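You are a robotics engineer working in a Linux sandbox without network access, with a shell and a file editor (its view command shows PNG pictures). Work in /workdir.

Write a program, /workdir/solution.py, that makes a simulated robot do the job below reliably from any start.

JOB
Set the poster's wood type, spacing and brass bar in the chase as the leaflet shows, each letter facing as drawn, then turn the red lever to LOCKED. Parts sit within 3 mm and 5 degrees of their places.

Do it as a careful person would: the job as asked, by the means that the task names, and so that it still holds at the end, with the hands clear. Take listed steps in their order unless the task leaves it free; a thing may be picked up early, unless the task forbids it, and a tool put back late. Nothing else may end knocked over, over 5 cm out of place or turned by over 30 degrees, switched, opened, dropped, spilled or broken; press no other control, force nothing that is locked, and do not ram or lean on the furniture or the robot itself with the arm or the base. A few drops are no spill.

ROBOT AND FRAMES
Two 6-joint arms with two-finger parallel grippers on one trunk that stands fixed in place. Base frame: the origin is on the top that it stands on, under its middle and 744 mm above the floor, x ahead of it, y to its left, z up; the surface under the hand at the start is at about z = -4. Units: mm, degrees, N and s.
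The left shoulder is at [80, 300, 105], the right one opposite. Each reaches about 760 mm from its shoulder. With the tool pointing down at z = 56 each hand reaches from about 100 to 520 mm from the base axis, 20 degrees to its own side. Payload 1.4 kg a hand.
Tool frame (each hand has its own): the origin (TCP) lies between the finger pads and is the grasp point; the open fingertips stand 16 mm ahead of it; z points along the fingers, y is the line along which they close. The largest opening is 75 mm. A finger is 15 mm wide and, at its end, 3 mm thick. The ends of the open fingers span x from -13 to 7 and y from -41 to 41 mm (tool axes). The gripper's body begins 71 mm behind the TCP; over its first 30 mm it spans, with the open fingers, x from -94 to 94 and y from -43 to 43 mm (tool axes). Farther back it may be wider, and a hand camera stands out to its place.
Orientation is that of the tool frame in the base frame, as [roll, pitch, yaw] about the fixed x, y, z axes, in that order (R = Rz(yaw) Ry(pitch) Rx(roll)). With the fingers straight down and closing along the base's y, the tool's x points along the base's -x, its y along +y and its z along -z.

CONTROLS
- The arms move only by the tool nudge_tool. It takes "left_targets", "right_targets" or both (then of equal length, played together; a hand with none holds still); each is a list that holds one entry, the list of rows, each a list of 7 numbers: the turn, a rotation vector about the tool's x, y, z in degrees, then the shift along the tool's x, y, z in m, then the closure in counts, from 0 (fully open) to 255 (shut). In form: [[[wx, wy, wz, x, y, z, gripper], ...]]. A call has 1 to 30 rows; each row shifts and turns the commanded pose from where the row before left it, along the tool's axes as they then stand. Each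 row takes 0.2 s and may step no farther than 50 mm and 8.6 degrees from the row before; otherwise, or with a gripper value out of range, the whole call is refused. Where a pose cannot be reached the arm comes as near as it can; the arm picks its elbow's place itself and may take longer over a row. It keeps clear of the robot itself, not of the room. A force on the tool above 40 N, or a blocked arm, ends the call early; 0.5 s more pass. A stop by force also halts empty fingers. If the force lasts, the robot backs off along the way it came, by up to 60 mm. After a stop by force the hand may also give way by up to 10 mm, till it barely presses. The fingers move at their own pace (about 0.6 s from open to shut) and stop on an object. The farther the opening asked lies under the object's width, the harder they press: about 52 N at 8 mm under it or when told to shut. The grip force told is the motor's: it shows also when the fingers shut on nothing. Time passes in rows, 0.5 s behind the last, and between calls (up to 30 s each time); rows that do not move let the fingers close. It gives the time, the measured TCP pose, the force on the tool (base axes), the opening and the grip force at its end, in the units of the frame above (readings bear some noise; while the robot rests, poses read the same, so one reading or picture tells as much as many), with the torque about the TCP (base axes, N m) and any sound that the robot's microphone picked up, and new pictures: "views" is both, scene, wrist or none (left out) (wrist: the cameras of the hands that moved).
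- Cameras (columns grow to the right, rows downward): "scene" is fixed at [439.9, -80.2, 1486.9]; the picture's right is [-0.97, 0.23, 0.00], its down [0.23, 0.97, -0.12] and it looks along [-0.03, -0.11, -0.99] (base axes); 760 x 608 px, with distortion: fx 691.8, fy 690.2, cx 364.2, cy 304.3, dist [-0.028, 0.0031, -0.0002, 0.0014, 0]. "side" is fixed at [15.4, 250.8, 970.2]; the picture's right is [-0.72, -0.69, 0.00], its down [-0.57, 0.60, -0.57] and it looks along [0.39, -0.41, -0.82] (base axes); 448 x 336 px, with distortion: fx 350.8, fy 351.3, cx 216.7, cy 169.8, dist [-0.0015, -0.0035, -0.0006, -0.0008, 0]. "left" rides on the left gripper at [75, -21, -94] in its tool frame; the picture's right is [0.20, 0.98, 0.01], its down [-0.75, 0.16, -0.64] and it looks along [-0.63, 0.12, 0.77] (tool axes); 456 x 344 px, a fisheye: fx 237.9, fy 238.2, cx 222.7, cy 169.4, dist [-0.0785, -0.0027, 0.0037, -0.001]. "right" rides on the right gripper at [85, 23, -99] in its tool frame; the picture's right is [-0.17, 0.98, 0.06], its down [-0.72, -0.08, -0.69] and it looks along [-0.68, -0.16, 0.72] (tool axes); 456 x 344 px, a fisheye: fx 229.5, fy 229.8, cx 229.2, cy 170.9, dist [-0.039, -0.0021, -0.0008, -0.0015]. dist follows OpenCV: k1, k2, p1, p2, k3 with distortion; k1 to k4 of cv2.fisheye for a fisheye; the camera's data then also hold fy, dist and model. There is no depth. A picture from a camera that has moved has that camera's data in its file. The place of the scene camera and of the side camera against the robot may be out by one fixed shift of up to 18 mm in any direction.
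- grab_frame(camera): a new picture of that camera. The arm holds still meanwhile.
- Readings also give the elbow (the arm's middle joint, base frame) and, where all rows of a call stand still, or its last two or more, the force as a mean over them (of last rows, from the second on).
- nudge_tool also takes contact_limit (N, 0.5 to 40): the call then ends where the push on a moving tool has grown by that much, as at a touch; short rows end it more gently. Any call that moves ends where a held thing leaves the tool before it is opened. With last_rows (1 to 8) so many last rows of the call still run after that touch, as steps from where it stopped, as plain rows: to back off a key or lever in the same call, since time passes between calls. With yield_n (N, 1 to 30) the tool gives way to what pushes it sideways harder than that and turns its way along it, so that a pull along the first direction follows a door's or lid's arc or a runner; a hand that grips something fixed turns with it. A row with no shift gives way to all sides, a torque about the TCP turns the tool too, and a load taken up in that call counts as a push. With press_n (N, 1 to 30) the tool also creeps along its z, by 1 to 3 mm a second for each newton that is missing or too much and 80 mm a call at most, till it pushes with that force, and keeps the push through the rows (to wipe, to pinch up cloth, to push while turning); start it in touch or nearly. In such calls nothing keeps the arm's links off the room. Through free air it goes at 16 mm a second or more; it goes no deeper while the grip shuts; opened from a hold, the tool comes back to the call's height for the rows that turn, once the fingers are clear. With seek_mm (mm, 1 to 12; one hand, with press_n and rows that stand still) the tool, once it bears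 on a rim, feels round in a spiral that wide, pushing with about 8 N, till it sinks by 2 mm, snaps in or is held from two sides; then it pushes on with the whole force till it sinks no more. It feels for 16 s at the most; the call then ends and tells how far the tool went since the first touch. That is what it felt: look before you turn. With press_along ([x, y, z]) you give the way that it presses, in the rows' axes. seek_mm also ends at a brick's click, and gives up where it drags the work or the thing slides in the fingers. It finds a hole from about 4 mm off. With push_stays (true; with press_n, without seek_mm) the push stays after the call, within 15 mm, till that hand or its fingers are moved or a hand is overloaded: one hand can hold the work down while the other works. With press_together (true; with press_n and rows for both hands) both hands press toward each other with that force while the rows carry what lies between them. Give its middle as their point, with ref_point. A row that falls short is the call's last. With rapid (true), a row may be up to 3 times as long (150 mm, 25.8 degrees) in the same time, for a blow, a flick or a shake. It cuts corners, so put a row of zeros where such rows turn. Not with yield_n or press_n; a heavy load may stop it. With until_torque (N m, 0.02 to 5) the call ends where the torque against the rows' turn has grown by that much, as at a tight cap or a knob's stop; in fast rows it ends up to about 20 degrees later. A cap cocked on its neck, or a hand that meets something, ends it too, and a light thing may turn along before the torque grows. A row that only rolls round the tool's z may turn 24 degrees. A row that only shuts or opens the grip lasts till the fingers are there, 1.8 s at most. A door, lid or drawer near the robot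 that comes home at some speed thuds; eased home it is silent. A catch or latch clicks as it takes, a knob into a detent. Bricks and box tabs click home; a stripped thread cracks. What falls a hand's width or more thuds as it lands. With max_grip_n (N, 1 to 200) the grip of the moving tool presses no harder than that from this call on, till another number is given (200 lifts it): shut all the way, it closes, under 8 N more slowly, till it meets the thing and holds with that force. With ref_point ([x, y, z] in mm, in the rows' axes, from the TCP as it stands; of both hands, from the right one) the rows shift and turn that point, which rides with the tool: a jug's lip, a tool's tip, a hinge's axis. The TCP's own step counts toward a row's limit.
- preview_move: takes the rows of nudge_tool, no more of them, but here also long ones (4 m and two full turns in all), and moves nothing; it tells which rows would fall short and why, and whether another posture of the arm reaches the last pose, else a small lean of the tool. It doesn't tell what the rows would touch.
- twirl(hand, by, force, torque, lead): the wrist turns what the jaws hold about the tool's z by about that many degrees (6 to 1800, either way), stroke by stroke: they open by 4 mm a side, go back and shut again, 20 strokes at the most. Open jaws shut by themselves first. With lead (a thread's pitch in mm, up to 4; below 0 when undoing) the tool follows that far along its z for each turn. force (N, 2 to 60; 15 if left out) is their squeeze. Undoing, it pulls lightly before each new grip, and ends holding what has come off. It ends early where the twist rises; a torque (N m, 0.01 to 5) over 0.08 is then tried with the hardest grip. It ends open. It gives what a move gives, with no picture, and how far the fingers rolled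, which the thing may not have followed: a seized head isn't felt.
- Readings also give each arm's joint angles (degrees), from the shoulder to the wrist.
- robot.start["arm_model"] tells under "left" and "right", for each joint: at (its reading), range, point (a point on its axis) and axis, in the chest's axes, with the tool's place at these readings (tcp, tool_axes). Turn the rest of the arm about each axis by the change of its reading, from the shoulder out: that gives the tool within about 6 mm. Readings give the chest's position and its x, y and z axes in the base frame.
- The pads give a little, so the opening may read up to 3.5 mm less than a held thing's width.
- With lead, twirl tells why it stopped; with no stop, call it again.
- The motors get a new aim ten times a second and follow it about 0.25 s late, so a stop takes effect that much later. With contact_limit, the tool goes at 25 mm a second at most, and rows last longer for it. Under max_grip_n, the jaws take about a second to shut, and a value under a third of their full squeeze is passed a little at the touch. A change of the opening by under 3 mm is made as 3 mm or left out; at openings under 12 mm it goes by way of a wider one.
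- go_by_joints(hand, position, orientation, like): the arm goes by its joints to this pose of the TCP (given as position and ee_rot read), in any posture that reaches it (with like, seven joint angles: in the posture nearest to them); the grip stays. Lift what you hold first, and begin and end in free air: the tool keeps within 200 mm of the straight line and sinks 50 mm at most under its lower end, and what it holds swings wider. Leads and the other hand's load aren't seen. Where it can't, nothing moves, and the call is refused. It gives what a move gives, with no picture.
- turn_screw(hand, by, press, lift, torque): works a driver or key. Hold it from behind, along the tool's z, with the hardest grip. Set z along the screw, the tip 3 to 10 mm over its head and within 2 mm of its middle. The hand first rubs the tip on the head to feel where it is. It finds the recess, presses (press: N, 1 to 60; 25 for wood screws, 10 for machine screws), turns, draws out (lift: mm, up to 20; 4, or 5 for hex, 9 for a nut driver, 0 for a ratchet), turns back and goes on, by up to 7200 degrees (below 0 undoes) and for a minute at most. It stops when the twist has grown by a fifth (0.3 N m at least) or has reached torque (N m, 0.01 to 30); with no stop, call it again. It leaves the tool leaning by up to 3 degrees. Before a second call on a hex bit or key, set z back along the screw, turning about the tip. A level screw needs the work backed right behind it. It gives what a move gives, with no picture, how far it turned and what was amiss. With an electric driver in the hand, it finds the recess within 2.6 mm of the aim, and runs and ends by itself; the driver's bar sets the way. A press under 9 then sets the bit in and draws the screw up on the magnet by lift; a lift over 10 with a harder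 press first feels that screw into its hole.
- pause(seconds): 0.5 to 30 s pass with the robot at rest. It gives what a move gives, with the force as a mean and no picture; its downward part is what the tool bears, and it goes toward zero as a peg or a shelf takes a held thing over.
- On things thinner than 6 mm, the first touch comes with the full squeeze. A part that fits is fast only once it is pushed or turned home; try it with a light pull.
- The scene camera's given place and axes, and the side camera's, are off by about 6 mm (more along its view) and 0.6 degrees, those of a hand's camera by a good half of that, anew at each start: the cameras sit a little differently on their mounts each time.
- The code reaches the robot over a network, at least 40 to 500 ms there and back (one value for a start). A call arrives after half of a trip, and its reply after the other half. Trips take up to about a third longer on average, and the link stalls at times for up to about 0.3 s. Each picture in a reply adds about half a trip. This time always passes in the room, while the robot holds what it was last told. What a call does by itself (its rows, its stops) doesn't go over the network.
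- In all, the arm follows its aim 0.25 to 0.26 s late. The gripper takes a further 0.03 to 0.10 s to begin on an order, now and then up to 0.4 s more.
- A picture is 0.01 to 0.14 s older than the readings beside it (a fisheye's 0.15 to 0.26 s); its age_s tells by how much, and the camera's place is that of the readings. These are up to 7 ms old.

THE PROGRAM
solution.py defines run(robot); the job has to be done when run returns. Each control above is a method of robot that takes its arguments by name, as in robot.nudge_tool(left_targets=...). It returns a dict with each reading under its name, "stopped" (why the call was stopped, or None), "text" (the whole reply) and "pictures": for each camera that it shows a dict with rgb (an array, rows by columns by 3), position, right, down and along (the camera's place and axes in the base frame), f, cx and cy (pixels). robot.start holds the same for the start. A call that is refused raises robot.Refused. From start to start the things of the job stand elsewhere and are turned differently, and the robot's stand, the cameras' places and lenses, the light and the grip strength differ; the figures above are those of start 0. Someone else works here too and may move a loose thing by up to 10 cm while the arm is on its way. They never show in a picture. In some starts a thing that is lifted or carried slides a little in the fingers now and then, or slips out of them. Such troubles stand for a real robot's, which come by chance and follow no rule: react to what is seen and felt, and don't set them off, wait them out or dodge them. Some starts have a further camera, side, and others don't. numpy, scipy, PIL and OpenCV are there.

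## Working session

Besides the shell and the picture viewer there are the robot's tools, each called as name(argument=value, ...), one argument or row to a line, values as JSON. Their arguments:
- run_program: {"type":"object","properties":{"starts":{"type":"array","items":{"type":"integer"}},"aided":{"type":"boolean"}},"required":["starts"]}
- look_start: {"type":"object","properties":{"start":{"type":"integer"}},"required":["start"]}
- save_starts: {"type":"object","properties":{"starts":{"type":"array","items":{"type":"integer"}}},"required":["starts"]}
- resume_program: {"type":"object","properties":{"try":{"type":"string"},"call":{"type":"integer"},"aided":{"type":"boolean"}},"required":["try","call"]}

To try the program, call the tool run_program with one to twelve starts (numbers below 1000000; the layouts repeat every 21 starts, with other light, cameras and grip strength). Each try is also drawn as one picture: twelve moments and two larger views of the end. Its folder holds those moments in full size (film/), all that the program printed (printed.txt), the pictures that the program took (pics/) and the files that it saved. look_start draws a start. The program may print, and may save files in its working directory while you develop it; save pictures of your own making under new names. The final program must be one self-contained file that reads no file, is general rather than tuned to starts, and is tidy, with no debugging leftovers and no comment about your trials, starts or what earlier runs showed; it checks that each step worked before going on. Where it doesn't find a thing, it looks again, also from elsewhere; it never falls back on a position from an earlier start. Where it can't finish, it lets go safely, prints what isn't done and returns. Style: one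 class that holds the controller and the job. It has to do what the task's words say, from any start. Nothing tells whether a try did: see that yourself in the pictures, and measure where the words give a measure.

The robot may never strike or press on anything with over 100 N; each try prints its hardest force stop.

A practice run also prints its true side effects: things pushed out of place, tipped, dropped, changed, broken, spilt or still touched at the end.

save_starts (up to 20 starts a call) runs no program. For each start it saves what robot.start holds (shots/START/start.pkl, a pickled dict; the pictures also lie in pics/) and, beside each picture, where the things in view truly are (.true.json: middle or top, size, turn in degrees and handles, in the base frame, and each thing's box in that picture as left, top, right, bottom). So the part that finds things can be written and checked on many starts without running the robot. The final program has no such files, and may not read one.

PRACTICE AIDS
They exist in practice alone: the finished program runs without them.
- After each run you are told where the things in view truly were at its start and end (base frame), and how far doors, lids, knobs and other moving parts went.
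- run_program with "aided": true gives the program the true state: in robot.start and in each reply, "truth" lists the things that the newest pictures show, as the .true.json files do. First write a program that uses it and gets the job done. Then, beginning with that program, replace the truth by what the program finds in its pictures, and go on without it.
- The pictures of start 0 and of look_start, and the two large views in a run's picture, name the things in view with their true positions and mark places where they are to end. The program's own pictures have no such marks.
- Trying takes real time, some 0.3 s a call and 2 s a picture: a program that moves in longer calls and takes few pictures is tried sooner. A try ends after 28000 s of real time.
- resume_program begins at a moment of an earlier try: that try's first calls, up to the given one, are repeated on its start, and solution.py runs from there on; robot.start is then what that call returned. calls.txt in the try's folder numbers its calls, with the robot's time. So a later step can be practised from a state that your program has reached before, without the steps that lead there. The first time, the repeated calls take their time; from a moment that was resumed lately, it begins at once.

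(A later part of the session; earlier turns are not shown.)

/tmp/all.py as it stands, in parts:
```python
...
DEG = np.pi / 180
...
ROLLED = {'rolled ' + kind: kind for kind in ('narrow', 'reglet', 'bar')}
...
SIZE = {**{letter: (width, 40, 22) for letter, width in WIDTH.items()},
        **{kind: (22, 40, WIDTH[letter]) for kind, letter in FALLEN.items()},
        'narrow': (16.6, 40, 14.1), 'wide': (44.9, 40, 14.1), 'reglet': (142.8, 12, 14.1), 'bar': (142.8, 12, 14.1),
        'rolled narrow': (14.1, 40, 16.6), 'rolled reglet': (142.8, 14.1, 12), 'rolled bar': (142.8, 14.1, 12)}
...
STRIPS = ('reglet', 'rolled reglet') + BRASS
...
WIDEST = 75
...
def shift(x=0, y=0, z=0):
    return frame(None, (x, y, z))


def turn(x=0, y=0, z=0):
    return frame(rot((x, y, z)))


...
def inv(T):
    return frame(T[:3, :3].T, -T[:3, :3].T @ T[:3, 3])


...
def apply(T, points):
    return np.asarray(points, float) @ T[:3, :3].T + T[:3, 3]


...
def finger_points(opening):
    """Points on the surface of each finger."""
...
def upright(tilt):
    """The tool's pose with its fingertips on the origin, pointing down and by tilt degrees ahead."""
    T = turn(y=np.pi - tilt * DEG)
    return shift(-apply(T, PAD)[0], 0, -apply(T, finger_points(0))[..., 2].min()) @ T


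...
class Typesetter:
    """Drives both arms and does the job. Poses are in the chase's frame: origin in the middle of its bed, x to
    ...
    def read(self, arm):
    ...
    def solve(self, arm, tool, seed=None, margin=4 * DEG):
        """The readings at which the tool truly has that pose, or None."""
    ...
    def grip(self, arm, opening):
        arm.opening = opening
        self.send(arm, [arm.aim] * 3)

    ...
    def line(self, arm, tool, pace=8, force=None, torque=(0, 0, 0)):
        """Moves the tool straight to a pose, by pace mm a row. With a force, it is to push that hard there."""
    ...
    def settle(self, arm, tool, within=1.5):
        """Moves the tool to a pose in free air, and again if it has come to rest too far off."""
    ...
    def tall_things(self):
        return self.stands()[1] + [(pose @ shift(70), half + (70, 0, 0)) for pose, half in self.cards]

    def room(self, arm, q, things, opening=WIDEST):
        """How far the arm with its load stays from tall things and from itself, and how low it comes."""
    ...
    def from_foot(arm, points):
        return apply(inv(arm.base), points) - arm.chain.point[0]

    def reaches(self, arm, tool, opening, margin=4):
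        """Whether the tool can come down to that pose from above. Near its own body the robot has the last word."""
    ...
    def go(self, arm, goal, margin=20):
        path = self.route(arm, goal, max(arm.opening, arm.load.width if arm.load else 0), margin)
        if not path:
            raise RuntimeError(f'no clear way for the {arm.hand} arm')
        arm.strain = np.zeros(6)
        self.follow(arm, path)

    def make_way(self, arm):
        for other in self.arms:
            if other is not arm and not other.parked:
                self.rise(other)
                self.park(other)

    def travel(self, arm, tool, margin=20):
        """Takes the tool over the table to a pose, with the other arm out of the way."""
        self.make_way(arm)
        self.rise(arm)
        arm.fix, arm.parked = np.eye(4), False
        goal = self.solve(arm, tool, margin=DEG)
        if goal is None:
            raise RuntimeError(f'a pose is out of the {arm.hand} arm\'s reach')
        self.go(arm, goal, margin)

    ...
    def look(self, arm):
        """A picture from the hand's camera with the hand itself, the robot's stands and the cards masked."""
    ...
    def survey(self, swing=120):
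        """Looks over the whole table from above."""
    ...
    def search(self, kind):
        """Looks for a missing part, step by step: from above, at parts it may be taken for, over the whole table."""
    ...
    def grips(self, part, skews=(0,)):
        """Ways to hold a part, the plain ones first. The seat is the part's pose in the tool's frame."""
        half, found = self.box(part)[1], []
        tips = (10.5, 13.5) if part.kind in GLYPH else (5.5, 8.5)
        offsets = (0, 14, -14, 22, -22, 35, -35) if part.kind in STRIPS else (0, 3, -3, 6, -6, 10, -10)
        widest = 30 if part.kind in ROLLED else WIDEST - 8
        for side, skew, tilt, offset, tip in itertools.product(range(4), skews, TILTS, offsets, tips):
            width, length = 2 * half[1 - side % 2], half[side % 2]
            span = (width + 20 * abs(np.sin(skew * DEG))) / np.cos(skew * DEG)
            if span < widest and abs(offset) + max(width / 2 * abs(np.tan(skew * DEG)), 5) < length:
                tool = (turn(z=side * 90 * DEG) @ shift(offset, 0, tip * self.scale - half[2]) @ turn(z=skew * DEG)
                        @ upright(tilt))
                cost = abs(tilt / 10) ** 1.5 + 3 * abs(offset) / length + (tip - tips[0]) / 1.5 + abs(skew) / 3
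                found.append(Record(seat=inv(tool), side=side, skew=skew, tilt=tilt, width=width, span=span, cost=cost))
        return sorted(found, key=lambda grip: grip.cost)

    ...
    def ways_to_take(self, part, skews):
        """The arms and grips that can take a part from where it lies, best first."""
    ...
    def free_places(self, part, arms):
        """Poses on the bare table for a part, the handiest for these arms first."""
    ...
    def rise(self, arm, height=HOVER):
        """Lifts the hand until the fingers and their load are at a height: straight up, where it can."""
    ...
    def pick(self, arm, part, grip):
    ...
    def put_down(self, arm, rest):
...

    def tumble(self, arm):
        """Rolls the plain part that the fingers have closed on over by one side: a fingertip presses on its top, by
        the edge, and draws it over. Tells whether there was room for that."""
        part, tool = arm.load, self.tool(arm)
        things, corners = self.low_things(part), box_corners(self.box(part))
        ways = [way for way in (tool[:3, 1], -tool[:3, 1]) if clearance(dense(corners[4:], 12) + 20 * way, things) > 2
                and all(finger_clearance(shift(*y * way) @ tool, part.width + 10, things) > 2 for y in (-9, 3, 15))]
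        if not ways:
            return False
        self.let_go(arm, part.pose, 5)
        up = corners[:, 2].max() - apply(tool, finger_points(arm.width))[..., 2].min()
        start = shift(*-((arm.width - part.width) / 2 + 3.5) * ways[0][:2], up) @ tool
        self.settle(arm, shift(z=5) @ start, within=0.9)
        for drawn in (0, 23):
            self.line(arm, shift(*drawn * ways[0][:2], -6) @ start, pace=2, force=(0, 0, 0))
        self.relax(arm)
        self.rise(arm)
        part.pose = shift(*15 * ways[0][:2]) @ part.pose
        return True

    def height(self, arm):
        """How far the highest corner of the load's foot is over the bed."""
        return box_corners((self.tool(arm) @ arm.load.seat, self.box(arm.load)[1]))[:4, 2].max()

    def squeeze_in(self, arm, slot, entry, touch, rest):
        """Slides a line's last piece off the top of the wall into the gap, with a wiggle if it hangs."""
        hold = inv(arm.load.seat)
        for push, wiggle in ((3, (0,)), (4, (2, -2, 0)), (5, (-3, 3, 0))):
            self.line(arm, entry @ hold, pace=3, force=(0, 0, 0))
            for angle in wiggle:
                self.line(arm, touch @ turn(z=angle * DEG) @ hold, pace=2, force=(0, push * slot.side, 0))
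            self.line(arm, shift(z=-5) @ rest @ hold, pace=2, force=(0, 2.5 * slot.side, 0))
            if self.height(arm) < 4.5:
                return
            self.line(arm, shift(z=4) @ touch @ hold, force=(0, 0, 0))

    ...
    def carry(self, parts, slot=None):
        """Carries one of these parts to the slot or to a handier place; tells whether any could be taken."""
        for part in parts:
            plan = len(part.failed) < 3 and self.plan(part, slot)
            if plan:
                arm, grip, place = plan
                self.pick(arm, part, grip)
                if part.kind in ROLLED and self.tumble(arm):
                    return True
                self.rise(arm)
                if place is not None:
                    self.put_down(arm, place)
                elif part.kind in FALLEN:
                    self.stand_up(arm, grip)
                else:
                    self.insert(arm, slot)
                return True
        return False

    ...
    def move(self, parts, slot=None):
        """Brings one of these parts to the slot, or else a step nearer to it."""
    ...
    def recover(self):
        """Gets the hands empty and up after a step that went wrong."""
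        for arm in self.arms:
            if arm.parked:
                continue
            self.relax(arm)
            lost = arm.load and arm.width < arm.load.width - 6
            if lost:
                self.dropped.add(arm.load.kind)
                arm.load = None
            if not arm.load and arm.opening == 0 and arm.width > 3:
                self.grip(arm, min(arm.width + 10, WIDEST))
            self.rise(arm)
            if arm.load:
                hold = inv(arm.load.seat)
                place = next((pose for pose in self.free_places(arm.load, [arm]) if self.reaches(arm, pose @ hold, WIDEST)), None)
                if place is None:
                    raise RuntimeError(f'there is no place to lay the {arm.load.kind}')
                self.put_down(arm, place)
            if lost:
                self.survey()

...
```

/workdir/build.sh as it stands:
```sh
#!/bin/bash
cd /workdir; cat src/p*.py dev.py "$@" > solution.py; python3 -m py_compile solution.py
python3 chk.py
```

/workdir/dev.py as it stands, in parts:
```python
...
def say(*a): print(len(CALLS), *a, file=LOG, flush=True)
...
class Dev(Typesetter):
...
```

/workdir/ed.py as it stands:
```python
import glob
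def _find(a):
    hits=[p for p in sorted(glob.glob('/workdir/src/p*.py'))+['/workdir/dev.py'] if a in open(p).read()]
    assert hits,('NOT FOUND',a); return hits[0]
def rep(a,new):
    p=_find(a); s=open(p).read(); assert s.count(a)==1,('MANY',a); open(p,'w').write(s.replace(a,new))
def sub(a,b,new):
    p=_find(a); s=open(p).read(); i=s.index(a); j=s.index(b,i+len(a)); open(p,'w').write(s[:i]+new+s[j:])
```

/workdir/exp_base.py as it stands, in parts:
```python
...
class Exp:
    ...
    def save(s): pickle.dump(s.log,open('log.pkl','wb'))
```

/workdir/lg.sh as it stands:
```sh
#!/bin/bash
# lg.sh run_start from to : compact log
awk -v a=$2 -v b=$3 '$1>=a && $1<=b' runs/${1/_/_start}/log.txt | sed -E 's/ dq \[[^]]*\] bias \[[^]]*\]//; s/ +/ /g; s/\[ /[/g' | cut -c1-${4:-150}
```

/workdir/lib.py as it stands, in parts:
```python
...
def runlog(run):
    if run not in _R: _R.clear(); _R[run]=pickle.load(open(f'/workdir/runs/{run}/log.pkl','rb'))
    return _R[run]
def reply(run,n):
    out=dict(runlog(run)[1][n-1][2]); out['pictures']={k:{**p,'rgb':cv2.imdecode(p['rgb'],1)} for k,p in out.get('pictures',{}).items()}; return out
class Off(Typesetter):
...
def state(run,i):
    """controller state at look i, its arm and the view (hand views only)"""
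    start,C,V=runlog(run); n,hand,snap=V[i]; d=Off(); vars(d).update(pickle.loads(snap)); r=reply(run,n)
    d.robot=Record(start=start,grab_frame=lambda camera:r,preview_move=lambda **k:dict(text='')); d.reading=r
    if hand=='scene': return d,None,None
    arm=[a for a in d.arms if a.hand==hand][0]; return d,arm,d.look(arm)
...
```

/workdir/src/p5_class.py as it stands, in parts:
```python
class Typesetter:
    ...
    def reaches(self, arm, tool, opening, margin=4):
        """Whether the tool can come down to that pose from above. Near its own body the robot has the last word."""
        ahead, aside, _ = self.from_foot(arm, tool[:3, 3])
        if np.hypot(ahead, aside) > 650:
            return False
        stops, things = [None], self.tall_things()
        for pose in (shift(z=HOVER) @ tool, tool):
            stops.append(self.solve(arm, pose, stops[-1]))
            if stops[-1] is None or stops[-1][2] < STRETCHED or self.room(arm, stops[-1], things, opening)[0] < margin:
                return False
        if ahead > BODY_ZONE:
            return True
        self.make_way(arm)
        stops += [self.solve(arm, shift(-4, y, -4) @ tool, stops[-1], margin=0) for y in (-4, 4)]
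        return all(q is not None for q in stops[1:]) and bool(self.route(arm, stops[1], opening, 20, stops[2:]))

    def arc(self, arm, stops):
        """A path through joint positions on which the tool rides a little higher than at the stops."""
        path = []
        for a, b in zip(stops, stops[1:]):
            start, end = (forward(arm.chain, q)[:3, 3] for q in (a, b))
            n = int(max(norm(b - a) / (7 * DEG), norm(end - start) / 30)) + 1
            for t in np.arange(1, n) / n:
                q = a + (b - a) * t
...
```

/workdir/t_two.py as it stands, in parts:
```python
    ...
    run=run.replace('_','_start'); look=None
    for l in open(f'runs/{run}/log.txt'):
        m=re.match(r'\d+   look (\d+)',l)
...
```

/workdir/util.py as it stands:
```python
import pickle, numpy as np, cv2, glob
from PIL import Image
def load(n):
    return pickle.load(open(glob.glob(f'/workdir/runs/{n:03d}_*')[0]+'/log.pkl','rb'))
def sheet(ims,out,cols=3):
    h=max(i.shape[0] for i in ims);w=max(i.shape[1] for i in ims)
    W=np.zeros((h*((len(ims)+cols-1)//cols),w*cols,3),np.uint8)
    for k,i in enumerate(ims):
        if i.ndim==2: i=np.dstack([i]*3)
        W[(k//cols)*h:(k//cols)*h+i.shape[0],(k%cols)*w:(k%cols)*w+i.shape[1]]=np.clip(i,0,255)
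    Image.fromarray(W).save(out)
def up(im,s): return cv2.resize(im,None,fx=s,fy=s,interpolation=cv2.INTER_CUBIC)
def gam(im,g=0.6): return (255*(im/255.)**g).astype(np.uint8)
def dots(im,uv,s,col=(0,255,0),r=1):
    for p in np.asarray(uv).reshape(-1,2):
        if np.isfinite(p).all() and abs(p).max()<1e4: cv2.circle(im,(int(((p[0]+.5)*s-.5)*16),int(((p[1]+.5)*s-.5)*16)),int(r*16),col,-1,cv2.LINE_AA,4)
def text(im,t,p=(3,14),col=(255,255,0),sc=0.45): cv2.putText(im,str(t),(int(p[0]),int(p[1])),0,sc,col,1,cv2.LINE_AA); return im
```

```bash
cd /workdir && mkdir -p old/src_034 && cp src/* old/src_034/ && python3 - <<'E'
from ed import *
sub('    def tumble(self, arm):','    def height(self, arm):','''    def lay_aside(self, arm):
        hold = inv(arm.load.seat)
        for place in self.free_places(arm.load, [arm]):
            if self.reaches(arm, place @ hold, WIDEST):
                return self.put_down(arm, place)
        raise RuntimeError(f'there is no place to lay the {arm.load.kind}')

    def meeting(self, giver, taker, grip):
        """Poses for two hands that meet in mid-air at right angles, and the righted load's seat in the second."""
        part, options, things = giver.load, [], self.tall_things()
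        across = giver.base[:3, 1] * np.sign(taker.chain.point[0, 1])
        for ahead, yaw, sense in itertools.product((220, 260, 300), np.arange(36) * 10 * DEG, (1, -1)):
            middle, along = giver.base @ shift(ahead, 0, 110) @ turn(z=yaw), turn(z=-grip.side * 90 * DEG)
            beside = shift(grip.offset - 38) @ turn(z=np.pi) if part.kind in STRIPS else turn(z=-sense * 90 * DEG)
            hold = shift(z=2 - grip.width / 2) @ beside @ upright(0)
            give = middle @ turn(x=-sense * 45 * DEG) @ along @ inv(part.seat)
            take = middle @ turn(x=sense * 45 * DEG) @ hold
            stops = [(arm, self.solve(arm, tool @ shift(z=back), margin=8 * DEG))
                     for arm, tool in ((giver, give), (taker, take)) for back in (0, -60) if give[:3, 2] @ across > 0.4]
            if stops and all(q is not None and self.room(arm, q, things)[0] > 20 for arm, q in stops):
                options.append((give[:3, 2] @ across, give, take, inv(hold) @ along))
        if not options:
            raise RuntimeError('there is no room for the hands to meet')
        return max(options, key=lambda option: option[0])[1:]

    def hand_over(self, giver, grip):
        """Rights a plain part that lay on its side: the other hand takes it from its true top and lays it down."""
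        part, taker = giver.load, next(arm for arm in self.arms if arm is not giver)
        give, take, seat = self.meeting(giver, taker, grip)
        width = SIZE[ROLLED[part.kind]][1] * self.scale
        self.travel(giver, give)
        self.settle(giver, give, within=2)
        taker.fix, taker.parked, taker.opening = np.eye(4), False, min(width + 36, WIDEST)
        self.go(taker, self.solve(taker, take @ shift(z=-60)))
        try:
            self.settle(taker, take, within=2)
            self.grip(taker, 0)
            if abs(taker.width - width) < 2.5:
                part.kind, part.seat, part.width, giver.load, taker.load = ROLLED[part.kind], seat, width, None, part
        finally:
            empty, full = (taker, giver) if giver.load else (giver, taker)
            self.grip(empty, min(empty.width + 24, WIDEST))
            self.line(empty, self.tool(empty) @ shift(z=-60))
        self.lay_aside(full)

''')
rep('''                if part.kind in ROLLED and self.tumble(arm):
                    return True
                self.rise(arm)
                if place is not None:
''','''                self.rise(arm)
                if part.kind in ROLLED:
                    self.hand_over(arm, grip)
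                elif place is not None:
''')
sub('''                hold = inv(arm.load.seat)
                place = next(''','''            if lost:
                self.survey()''','''                self.lay_aside(arm)
''')
rep("found.append(Record(seat=inv(tool), side=side, skew=skew, tilt=tilt, width=width, span=span, cost=cost))",
"""found.append(Record(seat=inv(tool), side=side, skew=skew, tilt=tilt, offset=offset, width=width, span=span,
                                    cost=cost))""")
E
cat > t_meet.py <<'E'
from lib import *
import time
for s in range(300,312):
    run=f'030_start{s}'; V=runlog(run)[2]; i=[k for k,v in enumerate(V) if v[1]=='scene'][1]+1
    d,_,_=state(run,i)
    for a in d.arms: a.fix=np.eye(4)
    for kind in ('rolled bar','rolled narrow'):
      for g,t in (d.arms,d.arms[::-1]):
        part=Record(kind=kind,pose=np.eye(4)); grip=d.grips(part)[0]; part.seat=grip.seat; part.width=grip.width; g.load=part; t.load=None; t0=time.time()
        try:
            give,take,seat=d.meeting(g,t,grip)
            fg=apply(give,finger_points(14)).reshape(-1,3); gap=min(norm(fg[:,None]-apply(take,finger_points(o)).reshape(-1,3),axis=-1).min() for o in ((12,25,48) if 'bar' in kind else (40,)))
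            print(s,kind,g.hand,d.solve(g,give)/DEG,d.solve(t,take)/DEG,apply(inv(g.base),give[:3,3]).round(),'gap %.1f'%gap,'%.1fs'%(time.time()-t0))
        except RuntimeError as e: print(s,kind,g.hand,e)
E
OMP_NUM_THREADS=1 python3 t_meet.py 2>&1 | sed -E 's/\.[0-9]+ / /g; s/ +/ /g'
```

```text
300 rolled bar right [ 32 2 114 45 46 30.86] [ 70 -20 136 19 84 -98.97] [222. -10. 121.] gap 24 0.4s
300 rolled bar left [ 39 3 112 38 53 36.57] [ 62 -27 142 25 76 -101.58] [222. 10. 121.] gap 24 0.4s
300 rolled narrow right [ 32 -7 127 25 62 62.39] [ 33 10 112 45 47 105.45] [257. -8. 119.] gap 6 0.3s
300 rolled narrow left [ 34 6 111 28 61 51.53] [ 23 10 112 46 43 109 ] [299. 9. 119.] gap 6 0.3s
301 rolled bar right [ 35 0 116 41 48 32.35] [ 74 -27 140 19 84 -93.88] [222. -10. 121.] gap 24 0.3s
301 rolled bar left [ 39 -2 118 35 50 38.39] [ 69. -27 141 23 80 -100.38] [222. 10. 121.] gap 24 0.4s
301 rolled narrow right [ 36 -10 128 23 65 62.77] [ 31 4 118 43 44 106.11] [257. -8. 119.] gap 6 0.3s
301 rolled narrow left [ 47 -20 135 19 72 73.42] [ 32 -0 124 45 43 105.69] [217. 8. 119.] gap 6 0.3s
302 rolled bar left [ 39 -10 128 29 55 47.44] [ 72 -29 142 18 76 -102.57] [221. 11. 121.] gap 24 0.3s
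302 rolled bar right [ 42 -4 122 29 51 41.97] [ 73 -29 143 21 84 -96.17] [222. -10. 121.] gap 24 0.3s
302 rolled narrow left [ 39 -13 132 20 67 65 ] [ 34 1 122 37 45 109.98] [257. 9. 119.] gap 6 0.3s
302 rolled narrow right [ 74 -24 139 15 91 -86.54] [ 34 -4 129 40 45 108.72] [216. -8. 119.] gap 6 0.3s
303 rolled bar right [ 35 2 114 39 52 33 ] [ 62 -20 138 20 77 -103.13] [222. -10. 121.] gap 24 0.4s
303 rolled bar left [ 35 8 108 43 49 32.69] [ 66 -26 141 20 82 -99.93] [222. 10. 121.] gap 24 0.3s
303 rolled narrow right [ 62 -23 139 18 86 -95.46] [ 32 7 116 47 45 105.97] [217. -8. 119.] gap 6 0.3s
303 rolled narrow left [ 40 -9 129 21 68 67.68] [ 31 1 122 43 48 106 ] [217. 8. 119.] gap 6 0.3s
304 rolled bar left [ 58 -26 141 20 74 -103.24] [ 35 11 106 39 48 30 ] [218. 10. 121.] gap 24 0.3s
304 rolled bar right [ 37 3 115 36 49 33.56] [ 69 -28 143 19 81 -95.25] [222. -10. 121.] gap 24 0.3s
304 rolled narrow left [ 42 -18 137 18 70 72.18] [ 34 2 123 40 45 107 ] [217. 8. 119.] gap 6 0.3s
304 rolled narrow right [ 44 -13 134 18 70 68.33] [ 32 -1 126 40 45 109 ] [217. -8. 119.] gap 6 0.3s
305 rolled bar right [ 38 -10 127 31 57 47.19] [ 69 -26 141 20 73 -104.05] [221. -11. 121.] gap 24 0.3s
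305 rolled bar left [ 41 -1 119 33 50 41.96] [ 73 -31 143 22 86 -95.72] [222. 10. 121.] gap 24 0.3s
305 rolled narrow right [ 50 -17 135 19 77 -105.03] [ 30 13 109 45 43 105 ] [297. -8. 119.] gap 6 0.3s
305 rolled narrow left [ 49 -17 135 17 73 76.29] [ 34 -4 128 42 48 108.05] [217. 8. 119.] gap 6 0.3s
306 rolled bar left [ 65 -24 140 19 81 -102 ] [ 36 6 113 36 50 36.47] [218. 10. 121.] gap 24 0.3s
306 rolled bar right [ 39 -1 121 34 51 39.69] [ 76 -25 142 18 89 -94.42] [222. -10. 121.] gap 24 0.3s
306 rolled narrow left [ 62 -19 137 15 86 -97.19] [ 31 5 120 42 46 107.09] [256. 8. 119.] gap 6 0.3s
306 rolled narrow right [ 60 -20 139 15 83 -95.15] [ 33 5. 120 41 48 106.15] [256. -8. 119.] gap 6 0.3s
307 rolled bar left [ 38 -5 122 33 50 39.45] [ 71 -25 141 20 81 -92.47] [222. 10. 121.] gap 24 0.4s
307 rolled bar right [ 39 -6 124 30 54 52.82] [ 68 -32 144 21 74 -103.78] [220. -11. 121.] gap 24 0.3s
307 rolled narrow left [ 61 -23 139 15 83 -94.51] [ 30 7 117 46 43 108.62] [256. 8. 119.] gap 6 0.3s
307 rolled narrow right [ 39 -9 129 20 66 70 ] [ 30 2 122 41 45 106.51] [257. -9. 119.] gap 6 0.3s
308 rolled bar right [ 59 -29 141 23 75 -102.71] [ 36 10 106 39 50 36.28] [218. -10. 121.] gap 24 0.3s
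308 rolled bar left [ 61 -20 136 21 76 -102.71] [ 33 5 111 40 49 33.41] [218. 10. 121.] gap 24 0.3s
308 rolled narrow right [ 56 -23 138 19 80 -97.36] [ 32 9 114 45 45 107.83] [257. -8. 119.] gap 6 0.3s
308 rolled narrow left [ 46 -14 132 19 73 73.66] [ 32 -3 127 43 45 109.05] [217. 8. 119.] gap 6 0.3s
309 rolled bar left [ 65 -27 141 17 78 -98.33] [ 34 9 109 41 49 33.43] [218. 10. 121.] gap 24 0.4s
309 rolled bar right [ 37 -5 125 31 56 48.51] [ 69 -29 143 19 74 -102 ] [220. -11. 121.] gap 24 0.4s
309 rolled narrow left [ 48 -20 138 16 73 76.36] [ 33 0 125 43 46 109.48] [217. 8. 119.] gap 6 0.4s
309 rolled narrow right [ 37 -8 130 21 67 66.84] [ 32 3 122 39 44 109.02] [257. -8. 119.] gap 6 0.3s
310 rolled bar left [ 44 -3 123 28 59 53.73] [ 67 -40 147 26 73 -100.94] [220. 11. 121.] gap 24 0.3s
310 rolled bar right [ 36 -16 132 29 54 51.69] [ 69 -21 138 22 74 -105.58] [220. -11. 121.] gap 24 0.3s
310 rolled narrow left [ 44 -6 127 20 71 70.81] [ 27 0 124 45 44 104 ] [257. 8. 119.] gap 6 0.3s
310 rolled narrow right [ 30 -11 130 19 62 65.62] [ 32 15 107 48 45 106.12] [297. -8. 119.] gap 6 0.3s
311 rolled bar right [ 60 -23 140 20 75 -105.04] [ 33 10 109 42 47 30.91] [218. -10. 121.] gap 24 0.3s
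311 rolled bar left [ 35 2 117 40 48 33.77] [ 70 -25 142 19 82 -97.53] [222. 10. 121.] gap 24 0.3s
311 rolled narrow right [ 45 -15 136 19 72 70.82] [ 32 1 125 43 44 106.92] [217. -9. 119.] gap 6 0.3s
311 rolled narrow left [ 42 -15 136 21 69 69.01] [ 35 0 126 40 46 109.55] [217. 9. 119.] gap 6 0.3s
```

```bash
cd /workdir && cat > j_roll.py <<'E'
def job(d):
    def rigged():
        done = []
        for kind in ['reglet', 'narrow', 'bar']:
            try:
                ways = [(p, *w) for p in d.loose if p.kind == kind and not any(p is o for o in done) and d.from_foot(d.arms[0], p.pose[:3, 3])[0] > 100 for w in itertools.islice((w for w in d.ways_to_take(p, (0,)) if w[1].width < 25), 1)]
                if not ways: continue
                part, arm, grip = ways[0]; done.append(part)
                d.pick(arm, part, grip); d.rise(arm); ROLLED[kind] = 'rolled ' + kind
                d.hand_over(arm, grip); del ROLLED[kind]
            except RuntimeError as e:
                ROLLED.pop(kind, 0); say('RIG TROUBLE', e); d.recover()
        for n in range(8):
            todo = [p for p in d.loose if p.kind in ROLLED]
            if not todo: break
            try: d.move(todo)
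            except RuntimeError as e:
                say('TROUBLE', e); d.recover()
    d.work = rigged
    d.run()
IN = []
def grip(s, arm, opening):
    if IN and not opening: s.look(arm)
    Typesetter.grip(s, arm, opening)
    if IN and not opening: s.look(arm); say('HANDW', arm.width)
def hand_over(s, arm, g):
    IN.append(1); say('TUMBLE', arm.load.kind, g.offset, g.tilt, arm.width)
    try: return Typesetter.hand_over(s, arm, g)
    finally: IN.pop(); say('TUMBLED')
Dev.grip = grip; Dev.hand_over = hand_over
E
./build.sh j_roll.py
```

```text
find_parts undefined {'DEBUG'}
turn_lever undefined {'say'}
work undefined {'say'}
```

run_program(
  starts=[304,308],
)

```text
start 304: the program ran to its end; ended at 607 s after 329 calls; force stops 0; side effects: none; picture: runs/035_start304/film.png
truly, at the start (base frame, mm): poster letter p middle [325.0, -252.0, 5.0], turned -179.0 degrees; poster letter r middle [392.0, 475.0, 5.0], turned -51.0 degrees; poster letter i middle [391.0, -55.0, 5.0], turned 111.0 degrees; poster letter n middle [143.0, 276.0, 5.0], turned -123.0 degrees; poster letter t middle [270.0, 500.0, 5.0], turned -144.0 degrees; narrow spacing block middle [320.0, -40.0, 1.0], turned -180.0 degrees; reglet strip middle [197.0, -91.0, 1.0], turned 114.0 degrees; poster letter f middle [461.0, 586.0, 5.0], turned -49.0 degrees; poster letter a middle [373.0, -121.0, 5.0], turned -163.0 degrees; poster letter i middle [494.0, 324.0, 5.0], turned -3.0 degrees; poster letter r middle [296.0, 378.0, 5.0], turned -140.0 degrees; wide spacing block middle [432.0, 62.0, 1.0], turned 141.0 degrees; reglet strip middle [85.0, 100.0, 1.0], turned 1.0 degrees; poster letter m middle [138.0, -130.0, 5.0], turned 138.0 degrees;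 poster letter a middle [366.0, 397.0, 5.0], turned 106.0 degrees; poster letter y middle [79.0, -76.0, 5.0], turned -27.0 degrees
truly, at the end (base frame, mm):

start 308: the program ran to its end; ended at 659 s after 283 calls; force stops 0; side effects: none; picture: runs/035_start308/film.png
truly, at the start (base frame, mm): poster letter p middle [300.0, -453.0, 11.0], turned 38.0 degrees; poster letter r middle [205.0, 267.0, 11.0], turned 1.0 degrees; poster letter i middle [489.0, 141.0, 11.0], turned 109.0 degrees; poster letter n middle [86.0, -43.0, 11.0], turned -173.0 degrees; poster letter t middle [137.0, 36.0, 11.0], turned -128.0 degrees; narrow spacing block middle [403.0, -290.0, 7.0], turned 89.0 degrees; reglet strip middle [165.0, -295.0, 7.0], turned 64.0 degrees; poster letter f middle [303.0, 57.0, 11.0], turned -33.0 degrees; poster letter a middle [212.0, -500.0, 11.0], turned 74.0 degrees; poster letter i middle [120.0, -411.0, 11.0], turned -109.0 degrees; poster letter r middle [78.0, 49.0, 11.0], turned 167.0 degrees; wide spacing block middle [268.0, 165.0, 7.0], turned 95.0 degrees; reglet strip middle [461.0, -272.0, 7.0], turned -104.0 degrees; poster letter m middle [275.0, -272.0, 11.0], turned -92.0 degrees; poster letter a middle [311.0, 322.0, 11.0], turned -172.0 degrees; poster letter y middle [433.0, -492.0, 11.0], turned -135.0 degrees
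truly, at the end (base frame, mm):
```

```bash
cd /workdir; for s in 304 308; do echo == $s; grep -E "TUMBLE|HANDW|TROUBLE|DOWN|INSPECT|Error|^[0-9]+ time" runs/035_start$s/log.txt | cut -c1-150; done
```

```text
== 304
63  INSPECT reglet (-94.0 -305.4 2.0 y119.0 t0.0) fix [-2.08  8.36 -2.09]
69 TUMBLE reglet 0 0 11.8
79 HANDW 13.9
90  DOWN rolled reglet [-0.28 -0.42  0.28] [ 0.04 -0.01 -0.02]
93 TUMBLED
96  INSPECT narrow (26.8 -251.2 2.0 y5.3 t0.0) fix [-1.4   2.11  1.94]
100 TUMBLE narrow 0 0 16.7
110 HANDW 41.9
120  DOWN rolled narrow [ 0.09 -0.83  1.96] [-0.22  0.13  0.19]
123 TUMBLED
127  INSPECT bar (124.9 239.4 2.0 y85.7 t0.0) fix [ 0.1  -3.    0.15]
131 TUMBLE bar 0 0 12.4
144 HANDW 14.6
155  DOWN rolled bar [ 0.08 -1.46  2.9 ] [-0.13 -0.05 -0.07]
158 TUMBLED
211  INSPECT rolled reglet (-50.0 -173.6 0.9 y0.1 t0.0) fix [ 0.77  2.19 -0.22]
223 TUMBLE rolled reglet 0 0 13.9
236 HANDW 12.1
246  DOWN reglet [ 2.03 -2.91  1.96] [-0.19 -0.73  0.07]
249 TUMBLED
252  INSPECT rolled narrow (-24.8 -250.5 3.3 y33.5 t0.0) fix [-2.77 -1.92  2.03]
262 TUMBLE rolled narrow 0 0 14.3
273 HANDW 41.9
283  DOWN narrow [-0.58  0.62 -0.08] [0.07 0.2  0.01]
286 TUMBLED
289  INSPECT rolled bar (0.1 -348.6 0.9 y149.6 t0.0) fix [ 0.16 -0.88  0.27]
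298 TUMBLE rolled bar 0 0 14.6
311 HANDW 12.4
320  DOWN bar [ 1.8  -2.19  0.59] [-0.42 -0.33  0.04]
323 TUMBLED
329 time 500 in calls 426 sim 606.5
== 308
59  INSPECT reglet (157.8 -167.2 2.1 y80.8 t0.0) fix [-0.69  1.91 -3.77]
64 TUMBLE reglet 0 0 12.5
75 HANDW 15.0
86  DOWN rolled reglet [1.51 0.25 3.37] [-0.17 -0.22  0.07]
89 TUMBLED
92  INSPECT narrow (108.8 193.4 2.1 y77.7 t0.0) fix [-3.06 -2.94  2.64]
97 TUMBLE narrow 0 10 18.0
106 HANDW 44.2
117  DOWN rolled narrow [-0.65  1.32  2.09] [ 0.1  -0.02  0.08]
120 TUMBLED
126  INSPECT bar (38.8 240.3 2.1 y101.3 t0.0) fix [-1.44 -4.27  0.66]
130 TUMBLE bar 0 0 13.2
143 HANDW 15.8
154  DOWN rolled bar [0.97 2.84 6.2 ] [ 1.13 -0.54 -0.06]
157 TUMBLED
162  INSPECT rolled reglet (98.6 351.9 0.9 y90.1 t0.0) fix [-0.11 -0.98 -1.35]
172 TUMBLE rolled reglet 0 0 15.0
185 HANDW 12.5
195  DOWN reglet [0.95 0.93 4.81] [-0.04  0.03  0.09]
198 TUMBLED
201  INSPECT rolled narrow (-1.1 -273.2 3.5 y-1.9 t0.0) fix [ 0.86 -1.65  3.05]
211 TUMBLE rolled narrow 0 0 15.2
221 HANDW 44.2
230  DOWN narrow [-0.44  1.21  2.27] [-0.1   0.02 -0.09]
233 TUMBLED
239  INSPECT rolled bar (177.3 -298.7 0.9 y119.3 t0.0) fix [ 0.57  1.36 -0.65]
249 TUMBLE rolled bar 0 0 15.8
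263 HANDW 13.2
274  DOWN bar [ 1.7  -1.66  7.55] [-0.41 -0.55  0.13]
277 TUMBLED
283 time 541 in calls 473 sim 659.1
```

```bash
cd /workdir && export OMP_NUM_THREADS=1 && cat > t_shed.py <<'E'
from lib import *
from PIL import Image
import sys,re
ims=[]
for run in sys.argv[1:]:
  run=run.replace('_','_start'); log=open(f'runs/{run}/log.txt').read()
  for n in re.findall(r'(\d+) HANDW',log):
    rgb=list(reply(run,int(n))['pictures'].values())[0]['rgb']; im=np.ascontiguousarray(rgb[40:280,110:350]); im=(255*(im/255.)**.7).astype(np.uint8); text(im,n,(5,15),(255,0,0)); ims.append(im)
while len(ims)%6: ims.append(ims[0]*0)
Image.fromarray(np.vstack([np.hstack(ims[k:k+6]) for k in range(0,len(ims),6)])).save('v/a.png')
E
python3 t_shed.py 035_304 035_308; ./lg.sh 035_308 249 278 170
```

```text
249 mv r 7 (180.7 -298.2 63.1 y-60.6 t0.4) [1.47 1.66 -2.14] e60 w 15.8 [-5.2, 0.6, -5.2] 
249 TUMBLE rolled bar 0 0 15.8
252 mv r 53 (-101.8 47.2 117.3 y174.3 t43.0) [-0.75 -5.51 -5.09] e140 w 15.8 [1.0, 2.2, -0.9] 
253 mv r 1 (-101.9 47.4 117.5 y174.8 t43.2) [-0.54 -5.46 -4.9 ] e141 w 15.8 [0.9, 2.1, -2.0] 
254 mv r 1 (-102.5 48.9 118.1 y174.9 t43.5) [-0.34 -4.32 -4.31] e141 w 15.8 [0.8, 1.0, -2.0] 
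255 mv r 1 (-101.8 48.8 119.6 y175.0 t43.9) [-1.04 -3.83 -2.85] e141 w 15.8 [1.0, 2.0, -2.1] 
256 mv r 1 (-102.6 49.7 118.8 y175.4 t44.2) [-1.42 -3.07 -3.58] e141 w 15.8 [1.5, 0.6, -1.3] 
257 mv r 1 (-102.2 51.2 119.5 y175.5 t44.5) [-0.12 -2.03 -2.88] e141 w 15.8 [-0.8, -2.2, -3.6] 
259 mv l 24 (-55.8 112.6 155.9 y-4.7 t44.6) [-0.07 1.24 -4.24] e101 w 49.2 [1.4, -0.8, 0.7] 
260 mv l 8 (-60.9 68.3 118.9 y-4.5 t45.0) [-0.7 0.18 1.33] e106 w 49.2 [0.0, 0.1, 0.5] 
261 mv l 2 T (-61.0 68.2 118.9 y-4.5 t45.0) [-0.1 -0.01 0. ] e106 w 49.2 [0.7, 0.9, 1.1] 
261 look 37 left
262 mv l 3 T (-60.7 69.0 116.7 y-4.3 t44.5) [0.16 0.73 -2.2 ] e106 w 13.2 [-0.1, 1.7, 1.2] 
263 mv l 2 T (-60.7 69.0 116.7 y-4.3 t44.5) [0.16 0.73 -2.2 ] e106 w 13.2 [-0.8, 0.3, 0.4] 
263 look 38 left
263 HANDW 13.2
264 mv r 3 T (-99.6 56.9 124.7 y176.2 t46.1) [2.77 5.6 5.22] e141 w 39.8 [0.0, 0.0, -2.0] 
265 mv r 8 (-102.4 18.3 171.4 y176.8 t48.3) [1.21 4.38 5.06] e136 w 39.8 [-0.6, 0.3, -1.9] 
269 mv r 64 (-346.4 -483.0 101.9 y-112.0 t3.4) [3.92 3.59 -11.76] e94 w 39.8 [1.8, 2.0, -0.9] 
271 mv l 23 (4.0 240.6 53.8 y-120.1 t0.2) [-1.2 0.34 0.2 ] e105 w 13.2 [-1.6, -0.2, -2.2] 
272 mv l 2 T (4.0 240.6 52.7 y-120.1 t0.1) [-0.08 -0.2 -1.09] e105 w 13.2 [-0.7, -0.6, -2.5] 
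272 look 39 left
272 LOAD bar [0. 0. 0. 0. 0. 0.] w -0.3
273 mv l 5 (7.4 242.2 21.2 y-120.0 t0.3) [1.76 0.74 1.56] e110 w 13.2 [0.2, -0.3, -1.6] 
274 mv l 9 T (8.0 242.2 18.8 y-119.9 t0.7) [1.72 -0.8 14.16] e110 w 13.2 [0.2, -1.8, 12.6] 
274 DOWN bar [1.7 -1.66 7.55] [-0.41 -0.55 0.13]
275 mv l 1 T (8.0 242.5 19.6 y-119.9 t0.8) [-0.03 0.29 0.81] e110 w 13.2 [2.2, -0.5, -0.9] 
276 mv l 3 T (9.0 244.1 20.1 y-119.9 t1.4) [1. 1.9 1.24] e110 w 28.2 [0.4, 1.2, -1.0] 
277 mv l 6 (8.9 243.9 67.4 y-120.1 t1.5) [0.38 1.13 1.49] e103 w 28.2 [-0.5, 0.1, -1.5] 
277 TUMBLED
278 mv l 1 T (8.9 243.8 67.1 y-120.2 t1.4) [-0.07 -0.31 -0.31] e103 w 28.2 [-0.9, 0.8, -0.5] 
```

View /workdir/v/a.png

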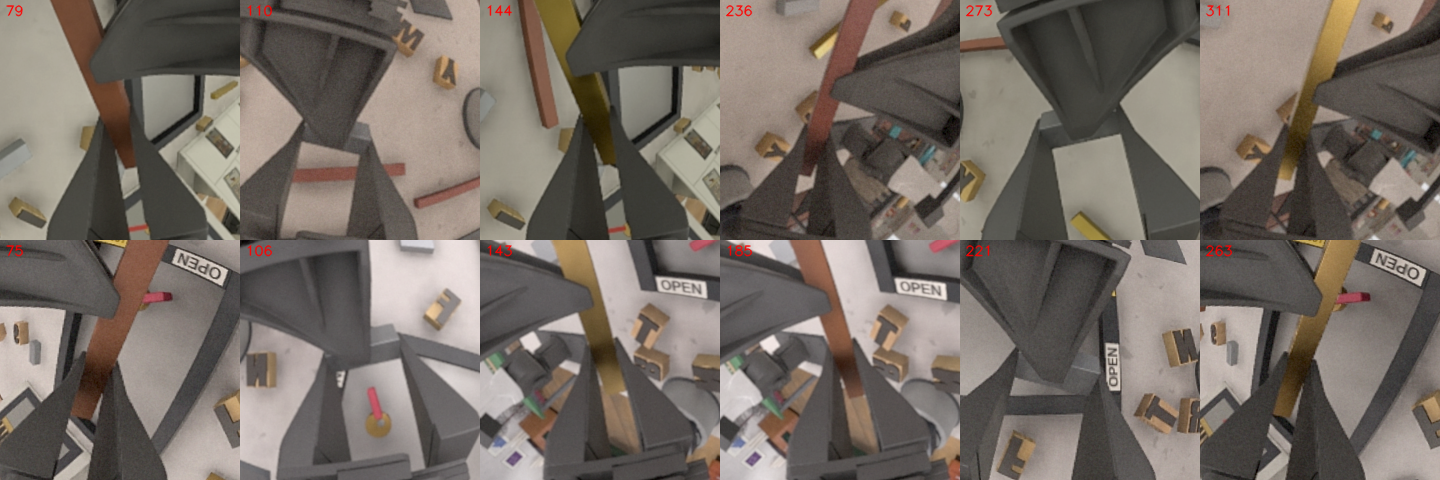

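```bash
cd /workdir && python3 - <<'E'
from ed import *
sub('    def meeting(self, giver, taker, grip):','    def height(self, arm):','''    def meeting(self, giver, taker, grip):
        """A pose in mid-air for a hand with a load that lay on its side, and the load's seat in the other hand when
        that comes at right angles to it."""
        part, options, things = giver.load, [], self.tall_things()
        across, along = giver.base[:3, 1] * np.sign(taker.chain.point[0, 1]), turn(z=-grip.side * 90 * DEG)
        for ahead, yaw, sense in itertools.product((220, 260, 300), np.arange(36) * 10 * DEG, (1, -1)):
            pose = giver.base @ shift(ahead, 0, 110) @ turn(z=yaw) @ turn(x=-sense * 45 * DEG) @ along
            beside = shift(grip.offset - 38) @ turn(z=np.pi) if part.kind in STRIPS else turn(z=-sense * 90 * DEG)
            hold = shift(z=-grip.width / 2) @ beside @ upright(0)
            give, take = pose @ inv(part.seat), pose @ inv(along) @ turn(x=sense * 90 * DEG) @ hold
            stops = ((arm, self.solve(arm, tool @ shift(z=back), margin=8 * DEG))
                     for arm, tool in ((giver, give), (taker, take)) for back in (0, -60))
            facing = give[:3, 2] @ across
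            if facing > 0.4 and all(q is not None and self.room(arm, q, things)[0] > 20 for arm, q in stops):
                options.append((facing, give, inv(give) @ take, inv(hold) @ along))
        if not options:
            raise RuntimeError('there is no room for the hands to meet')
        return max(options, key=lambda option: option[0])[1:]

    def hand_over(self, giver, grip):
        """Rights a plain part that lay on its side: the other hand takes it from its true top and lays it down."""
        part, taker = giver.load, next(arm for arm in self.arms if arm is not giver)
        give, apart, seat = self.meeting(giver, taker, grip)
        self.travel(giver, give)
        take, width = self.tool(giver) @ apart, SIZE[ROLLED[part.kind]][1] * self.scale
        taker.opening = min(width + 36, WIDEST)
        self.swing_to(taker, take @ shift(z=-60))
        try:
            self.settle(taker, take, within=2)
            self.grip(taker, 0)
            if abs(taker.width - width) < 2.5:
                part.kind, part.seat, part.width, giver.load, taker.load = ROLLED[part.kind], seat, width, None, part
        finally:
            empty, full = (taker, giver) if giver.load else (giver, taker)
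            self.grip(empty, min(empty.width + 24, WIDEST))
            self.line(empty, self.tool(empty) @ shift(z=-60))
        self.lay_aside(full)

''')
rep('''        """A pose in mid-air for a hand with a load that lay on its side, and the load's seat in the other hand when
        that comes at right angles to it."""''','''        """A pose in mid-air for a hand whose load lay on its side; the other hand's pose against it, at right
        angles; and the righted load's seat in that hand."""''')
rep('''        self.make_way(arm)
        self.rise(arm)
        arm.fix, arm.parked = np.eye(4), False
        goal = self.solve(arm, tool, margin=DEG)
        if goal is None:
            raise RuntimeError(f'a pose is out of the {arm.hand} arm\\'s reach')
        self.go(arm, goal, margin)
''','''        self.make_way(arm)
        self.rise(arm)
        self.swing_to(arm, tool, margin)

    def swing_to(self, arm, tool, margin=20):
        arm.fix, arm.parked = np.eye(4), False
        goal = self.solve(arm, tool, margin=DEG)
        if goal is None:
            raise RuntimeError(f'a pose is out of the {arm.hand} arm\\'s reach')
        self.go(arm, goal, margin)
''')
E
grep -h "TROUBLE" runs/02[2-9]*/log.txt runs/030*/log.txt | sed -E 's/^[0-9]+ TROUBLE //; s/[0-9.]+/N/g; s/the (fallen |rolled )?([A-Z]|narrow|wide|reglet|bar) /the X /; s/(left|right) (arm|hand)/\2/' | cut -c1-110 | sort | uniq -c | sort -rn | head -30
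```

```text
     23 the X does not lie as it seemed to
     20 the X is not where it was
     20 a place is out of reach
     19 the X is nowhere to be seen
     10 the fingers did not close on the bar
     10 the arm fell short
     10 the X does not go down
      9 stopped in row N (hand): the held thing left the tool; the commanded pose is now the measured one
      6 something is in the hand's way
      4 the X has slid too far in the fingers
      1 the arm is held up
      1 no clear way for the arm
```

```bash
cd /workdir && for f in $(grep -l "TROUBLE.*left the tool" runs/0*/log.txt); do python3 - $f <<'E'
import sys,re
L=open(sys.argv[1]).read().split('\n')
for i,l in enumerate(L):
    if 'TROUBLE' in l and 'left the tool' in l:
        pl=[x for x in L[:i] if ' PLAN ' in x][-1].split()[2]
        mv=re.search(r'\(.*?\)',[x for x in L[:i] if ' mv ' in x][-1]).group(0)
        ti=[x for x in L[i:] if 'take_in' in x][:1]
        tr=[re.sub(r'^\d+ TROUBLE ','',x)[:40] for x in L[i+1:i+250] if 'TROUBLE' in x][:3]
        print(sys.argv[1][5:-8],l.split()[0],pl,mv,'|',ti and ti[0].split('new')[1][:90],'|',tr)
E
done
```

```text
013_start4 330 F (-199.4 52.5 69.4 y0.5 t26.9) |  bar(132.1 -227.8 1.8 y99.6 t1.2) Y(-64.8 -130.4 5.7 y-82.2 t0.5) reglet(133.2 198.1 1.8 y | ['the F is nowhere to be seen']
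019_start26 496 F (1.0 -172.2 68.5 y0.3 t0.3) |  bar(43.5 332.0 1.9 y81.9 t0.0) F(-2.1 -170.2 5.9 y3.7 t0.0) Y(-251.7 210.4 5.9 y-154.9 t0 | ['the I does not go down', 'stopped in row 7 (left hand): the held t']
019_start26 646 wide (-77.0 226.7 64.2 y-10.4 t0.7) |  bar(43.6 332.0 1.9 y81.8 t0.0) Y(-251.7 210.4 5.9 y-154.7 t0.0) reglet(-99.9 -433.8 1.9 y | []
019_start4 535 wide (-166.1 -301.5 73.0 y19.2 t2.0) |  bar(132.0 -227.6 1.8 y99.7 t0.0) Y(-64.8 -130.4 5.7 y-82.2 t0.0) reglet(133.2 198.1 1.8 y | []
020_start24 699 bar (-84.2 -471.6 74.5 y-74.7 t11.6) |  bar(-81.1 -487.6 2.1 y105.6 t0.0) | ['the bar does not lie as it seemed to', 'the bar does not go down']
020_start27 469 wide (-127.3 395.8 63.4 y72.9 t20.0) |  bar(164.0 -302.7 2.1 y142.8 t0.0) Y(18.9 162.4 6.6 y88.8 t0.0) reglet(-168.0 -412.5 2.1 y | []
022_start15 1002 wide (62.2 187.5 73.8 y57.8 t2.1) |  bar(51.1 -223.5 2.0 y90.6 t0.0) Y(-112.7 333.0 6.4 y-64.1 t0.0) 9(-143.3 -357.3 6.4 y-84. | []
023_start111 475 R (-20.3 -226.9 68.9 y-27.8 t0.1) |  bar(164.4 -303.6 2.1 y142.3 t0.0) Y(19.1 162.6 6.6 y89.2 t0.0) reglet(-168.7 -414.2 2.1 y | []
024_start119 1023 reglet (-118.6 -179.1 61.9 y69.2 t27.7) |  bar(38.0 240.7 2.1 y100.5 t0.0) reglet(-119.2 -210.2 2.1 y66.0 t0.0) narrow(108.3 193.7 2 | ['the reglet does not go down', 'the reglet does not go down', 'the reglet does not go down']
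024_start119 1229 A (3.8 -297.0 82.2 y-36.6 t3.3) |  bar(38.1 240.7 2.1 y100.7 t0.0) A(-9.6 -323.0 6.5 y156.2 t0.0) | []
024_start121 204 I (12.1 8.0 69.0 y-89.3 t0.6) |  bar(101.1 -205.2 2.1 y81.0 t0.0) reglet(25.6 -421.2 2.1 y106.8 t0.0) F(30.9 372.4 6.5 y15 | []
030_start303 384 wide (-25.3 -264.2 55.9 y-86.0 t0.2) |  bar(113.7 -268.9 2.0 y80.7 t0.0) Y(-281.6 -303.5 6.3 y132.1 t0.0) reglet(-71.1 -449.4 2.0 | []
030_start303 676 bar (59.9 -194.9 77.0 y42.1 t0.8) |  bar(67.7 -225.2 2.0 y58.1 t0.0) | []
030_start308 1080 bar (38.8 254.4 61.9 y-79.0 t10.7) |  bar(28.2 238.4 2.1 y98.5 t0.0) | ['stopped in row 4 (left hand): the held t', 'the bar does not go down', 'the fingers did not close on the bar']
030_start308 1097 bar (24.0 172.8 84.5 y-83.8 t9.7) |  bar(32.8 208.8 2.1 y94.2 t0.0) | ['the bar does not go down', 'the fingers did not close on the bar', 'the fingers did not close on the bar']
```

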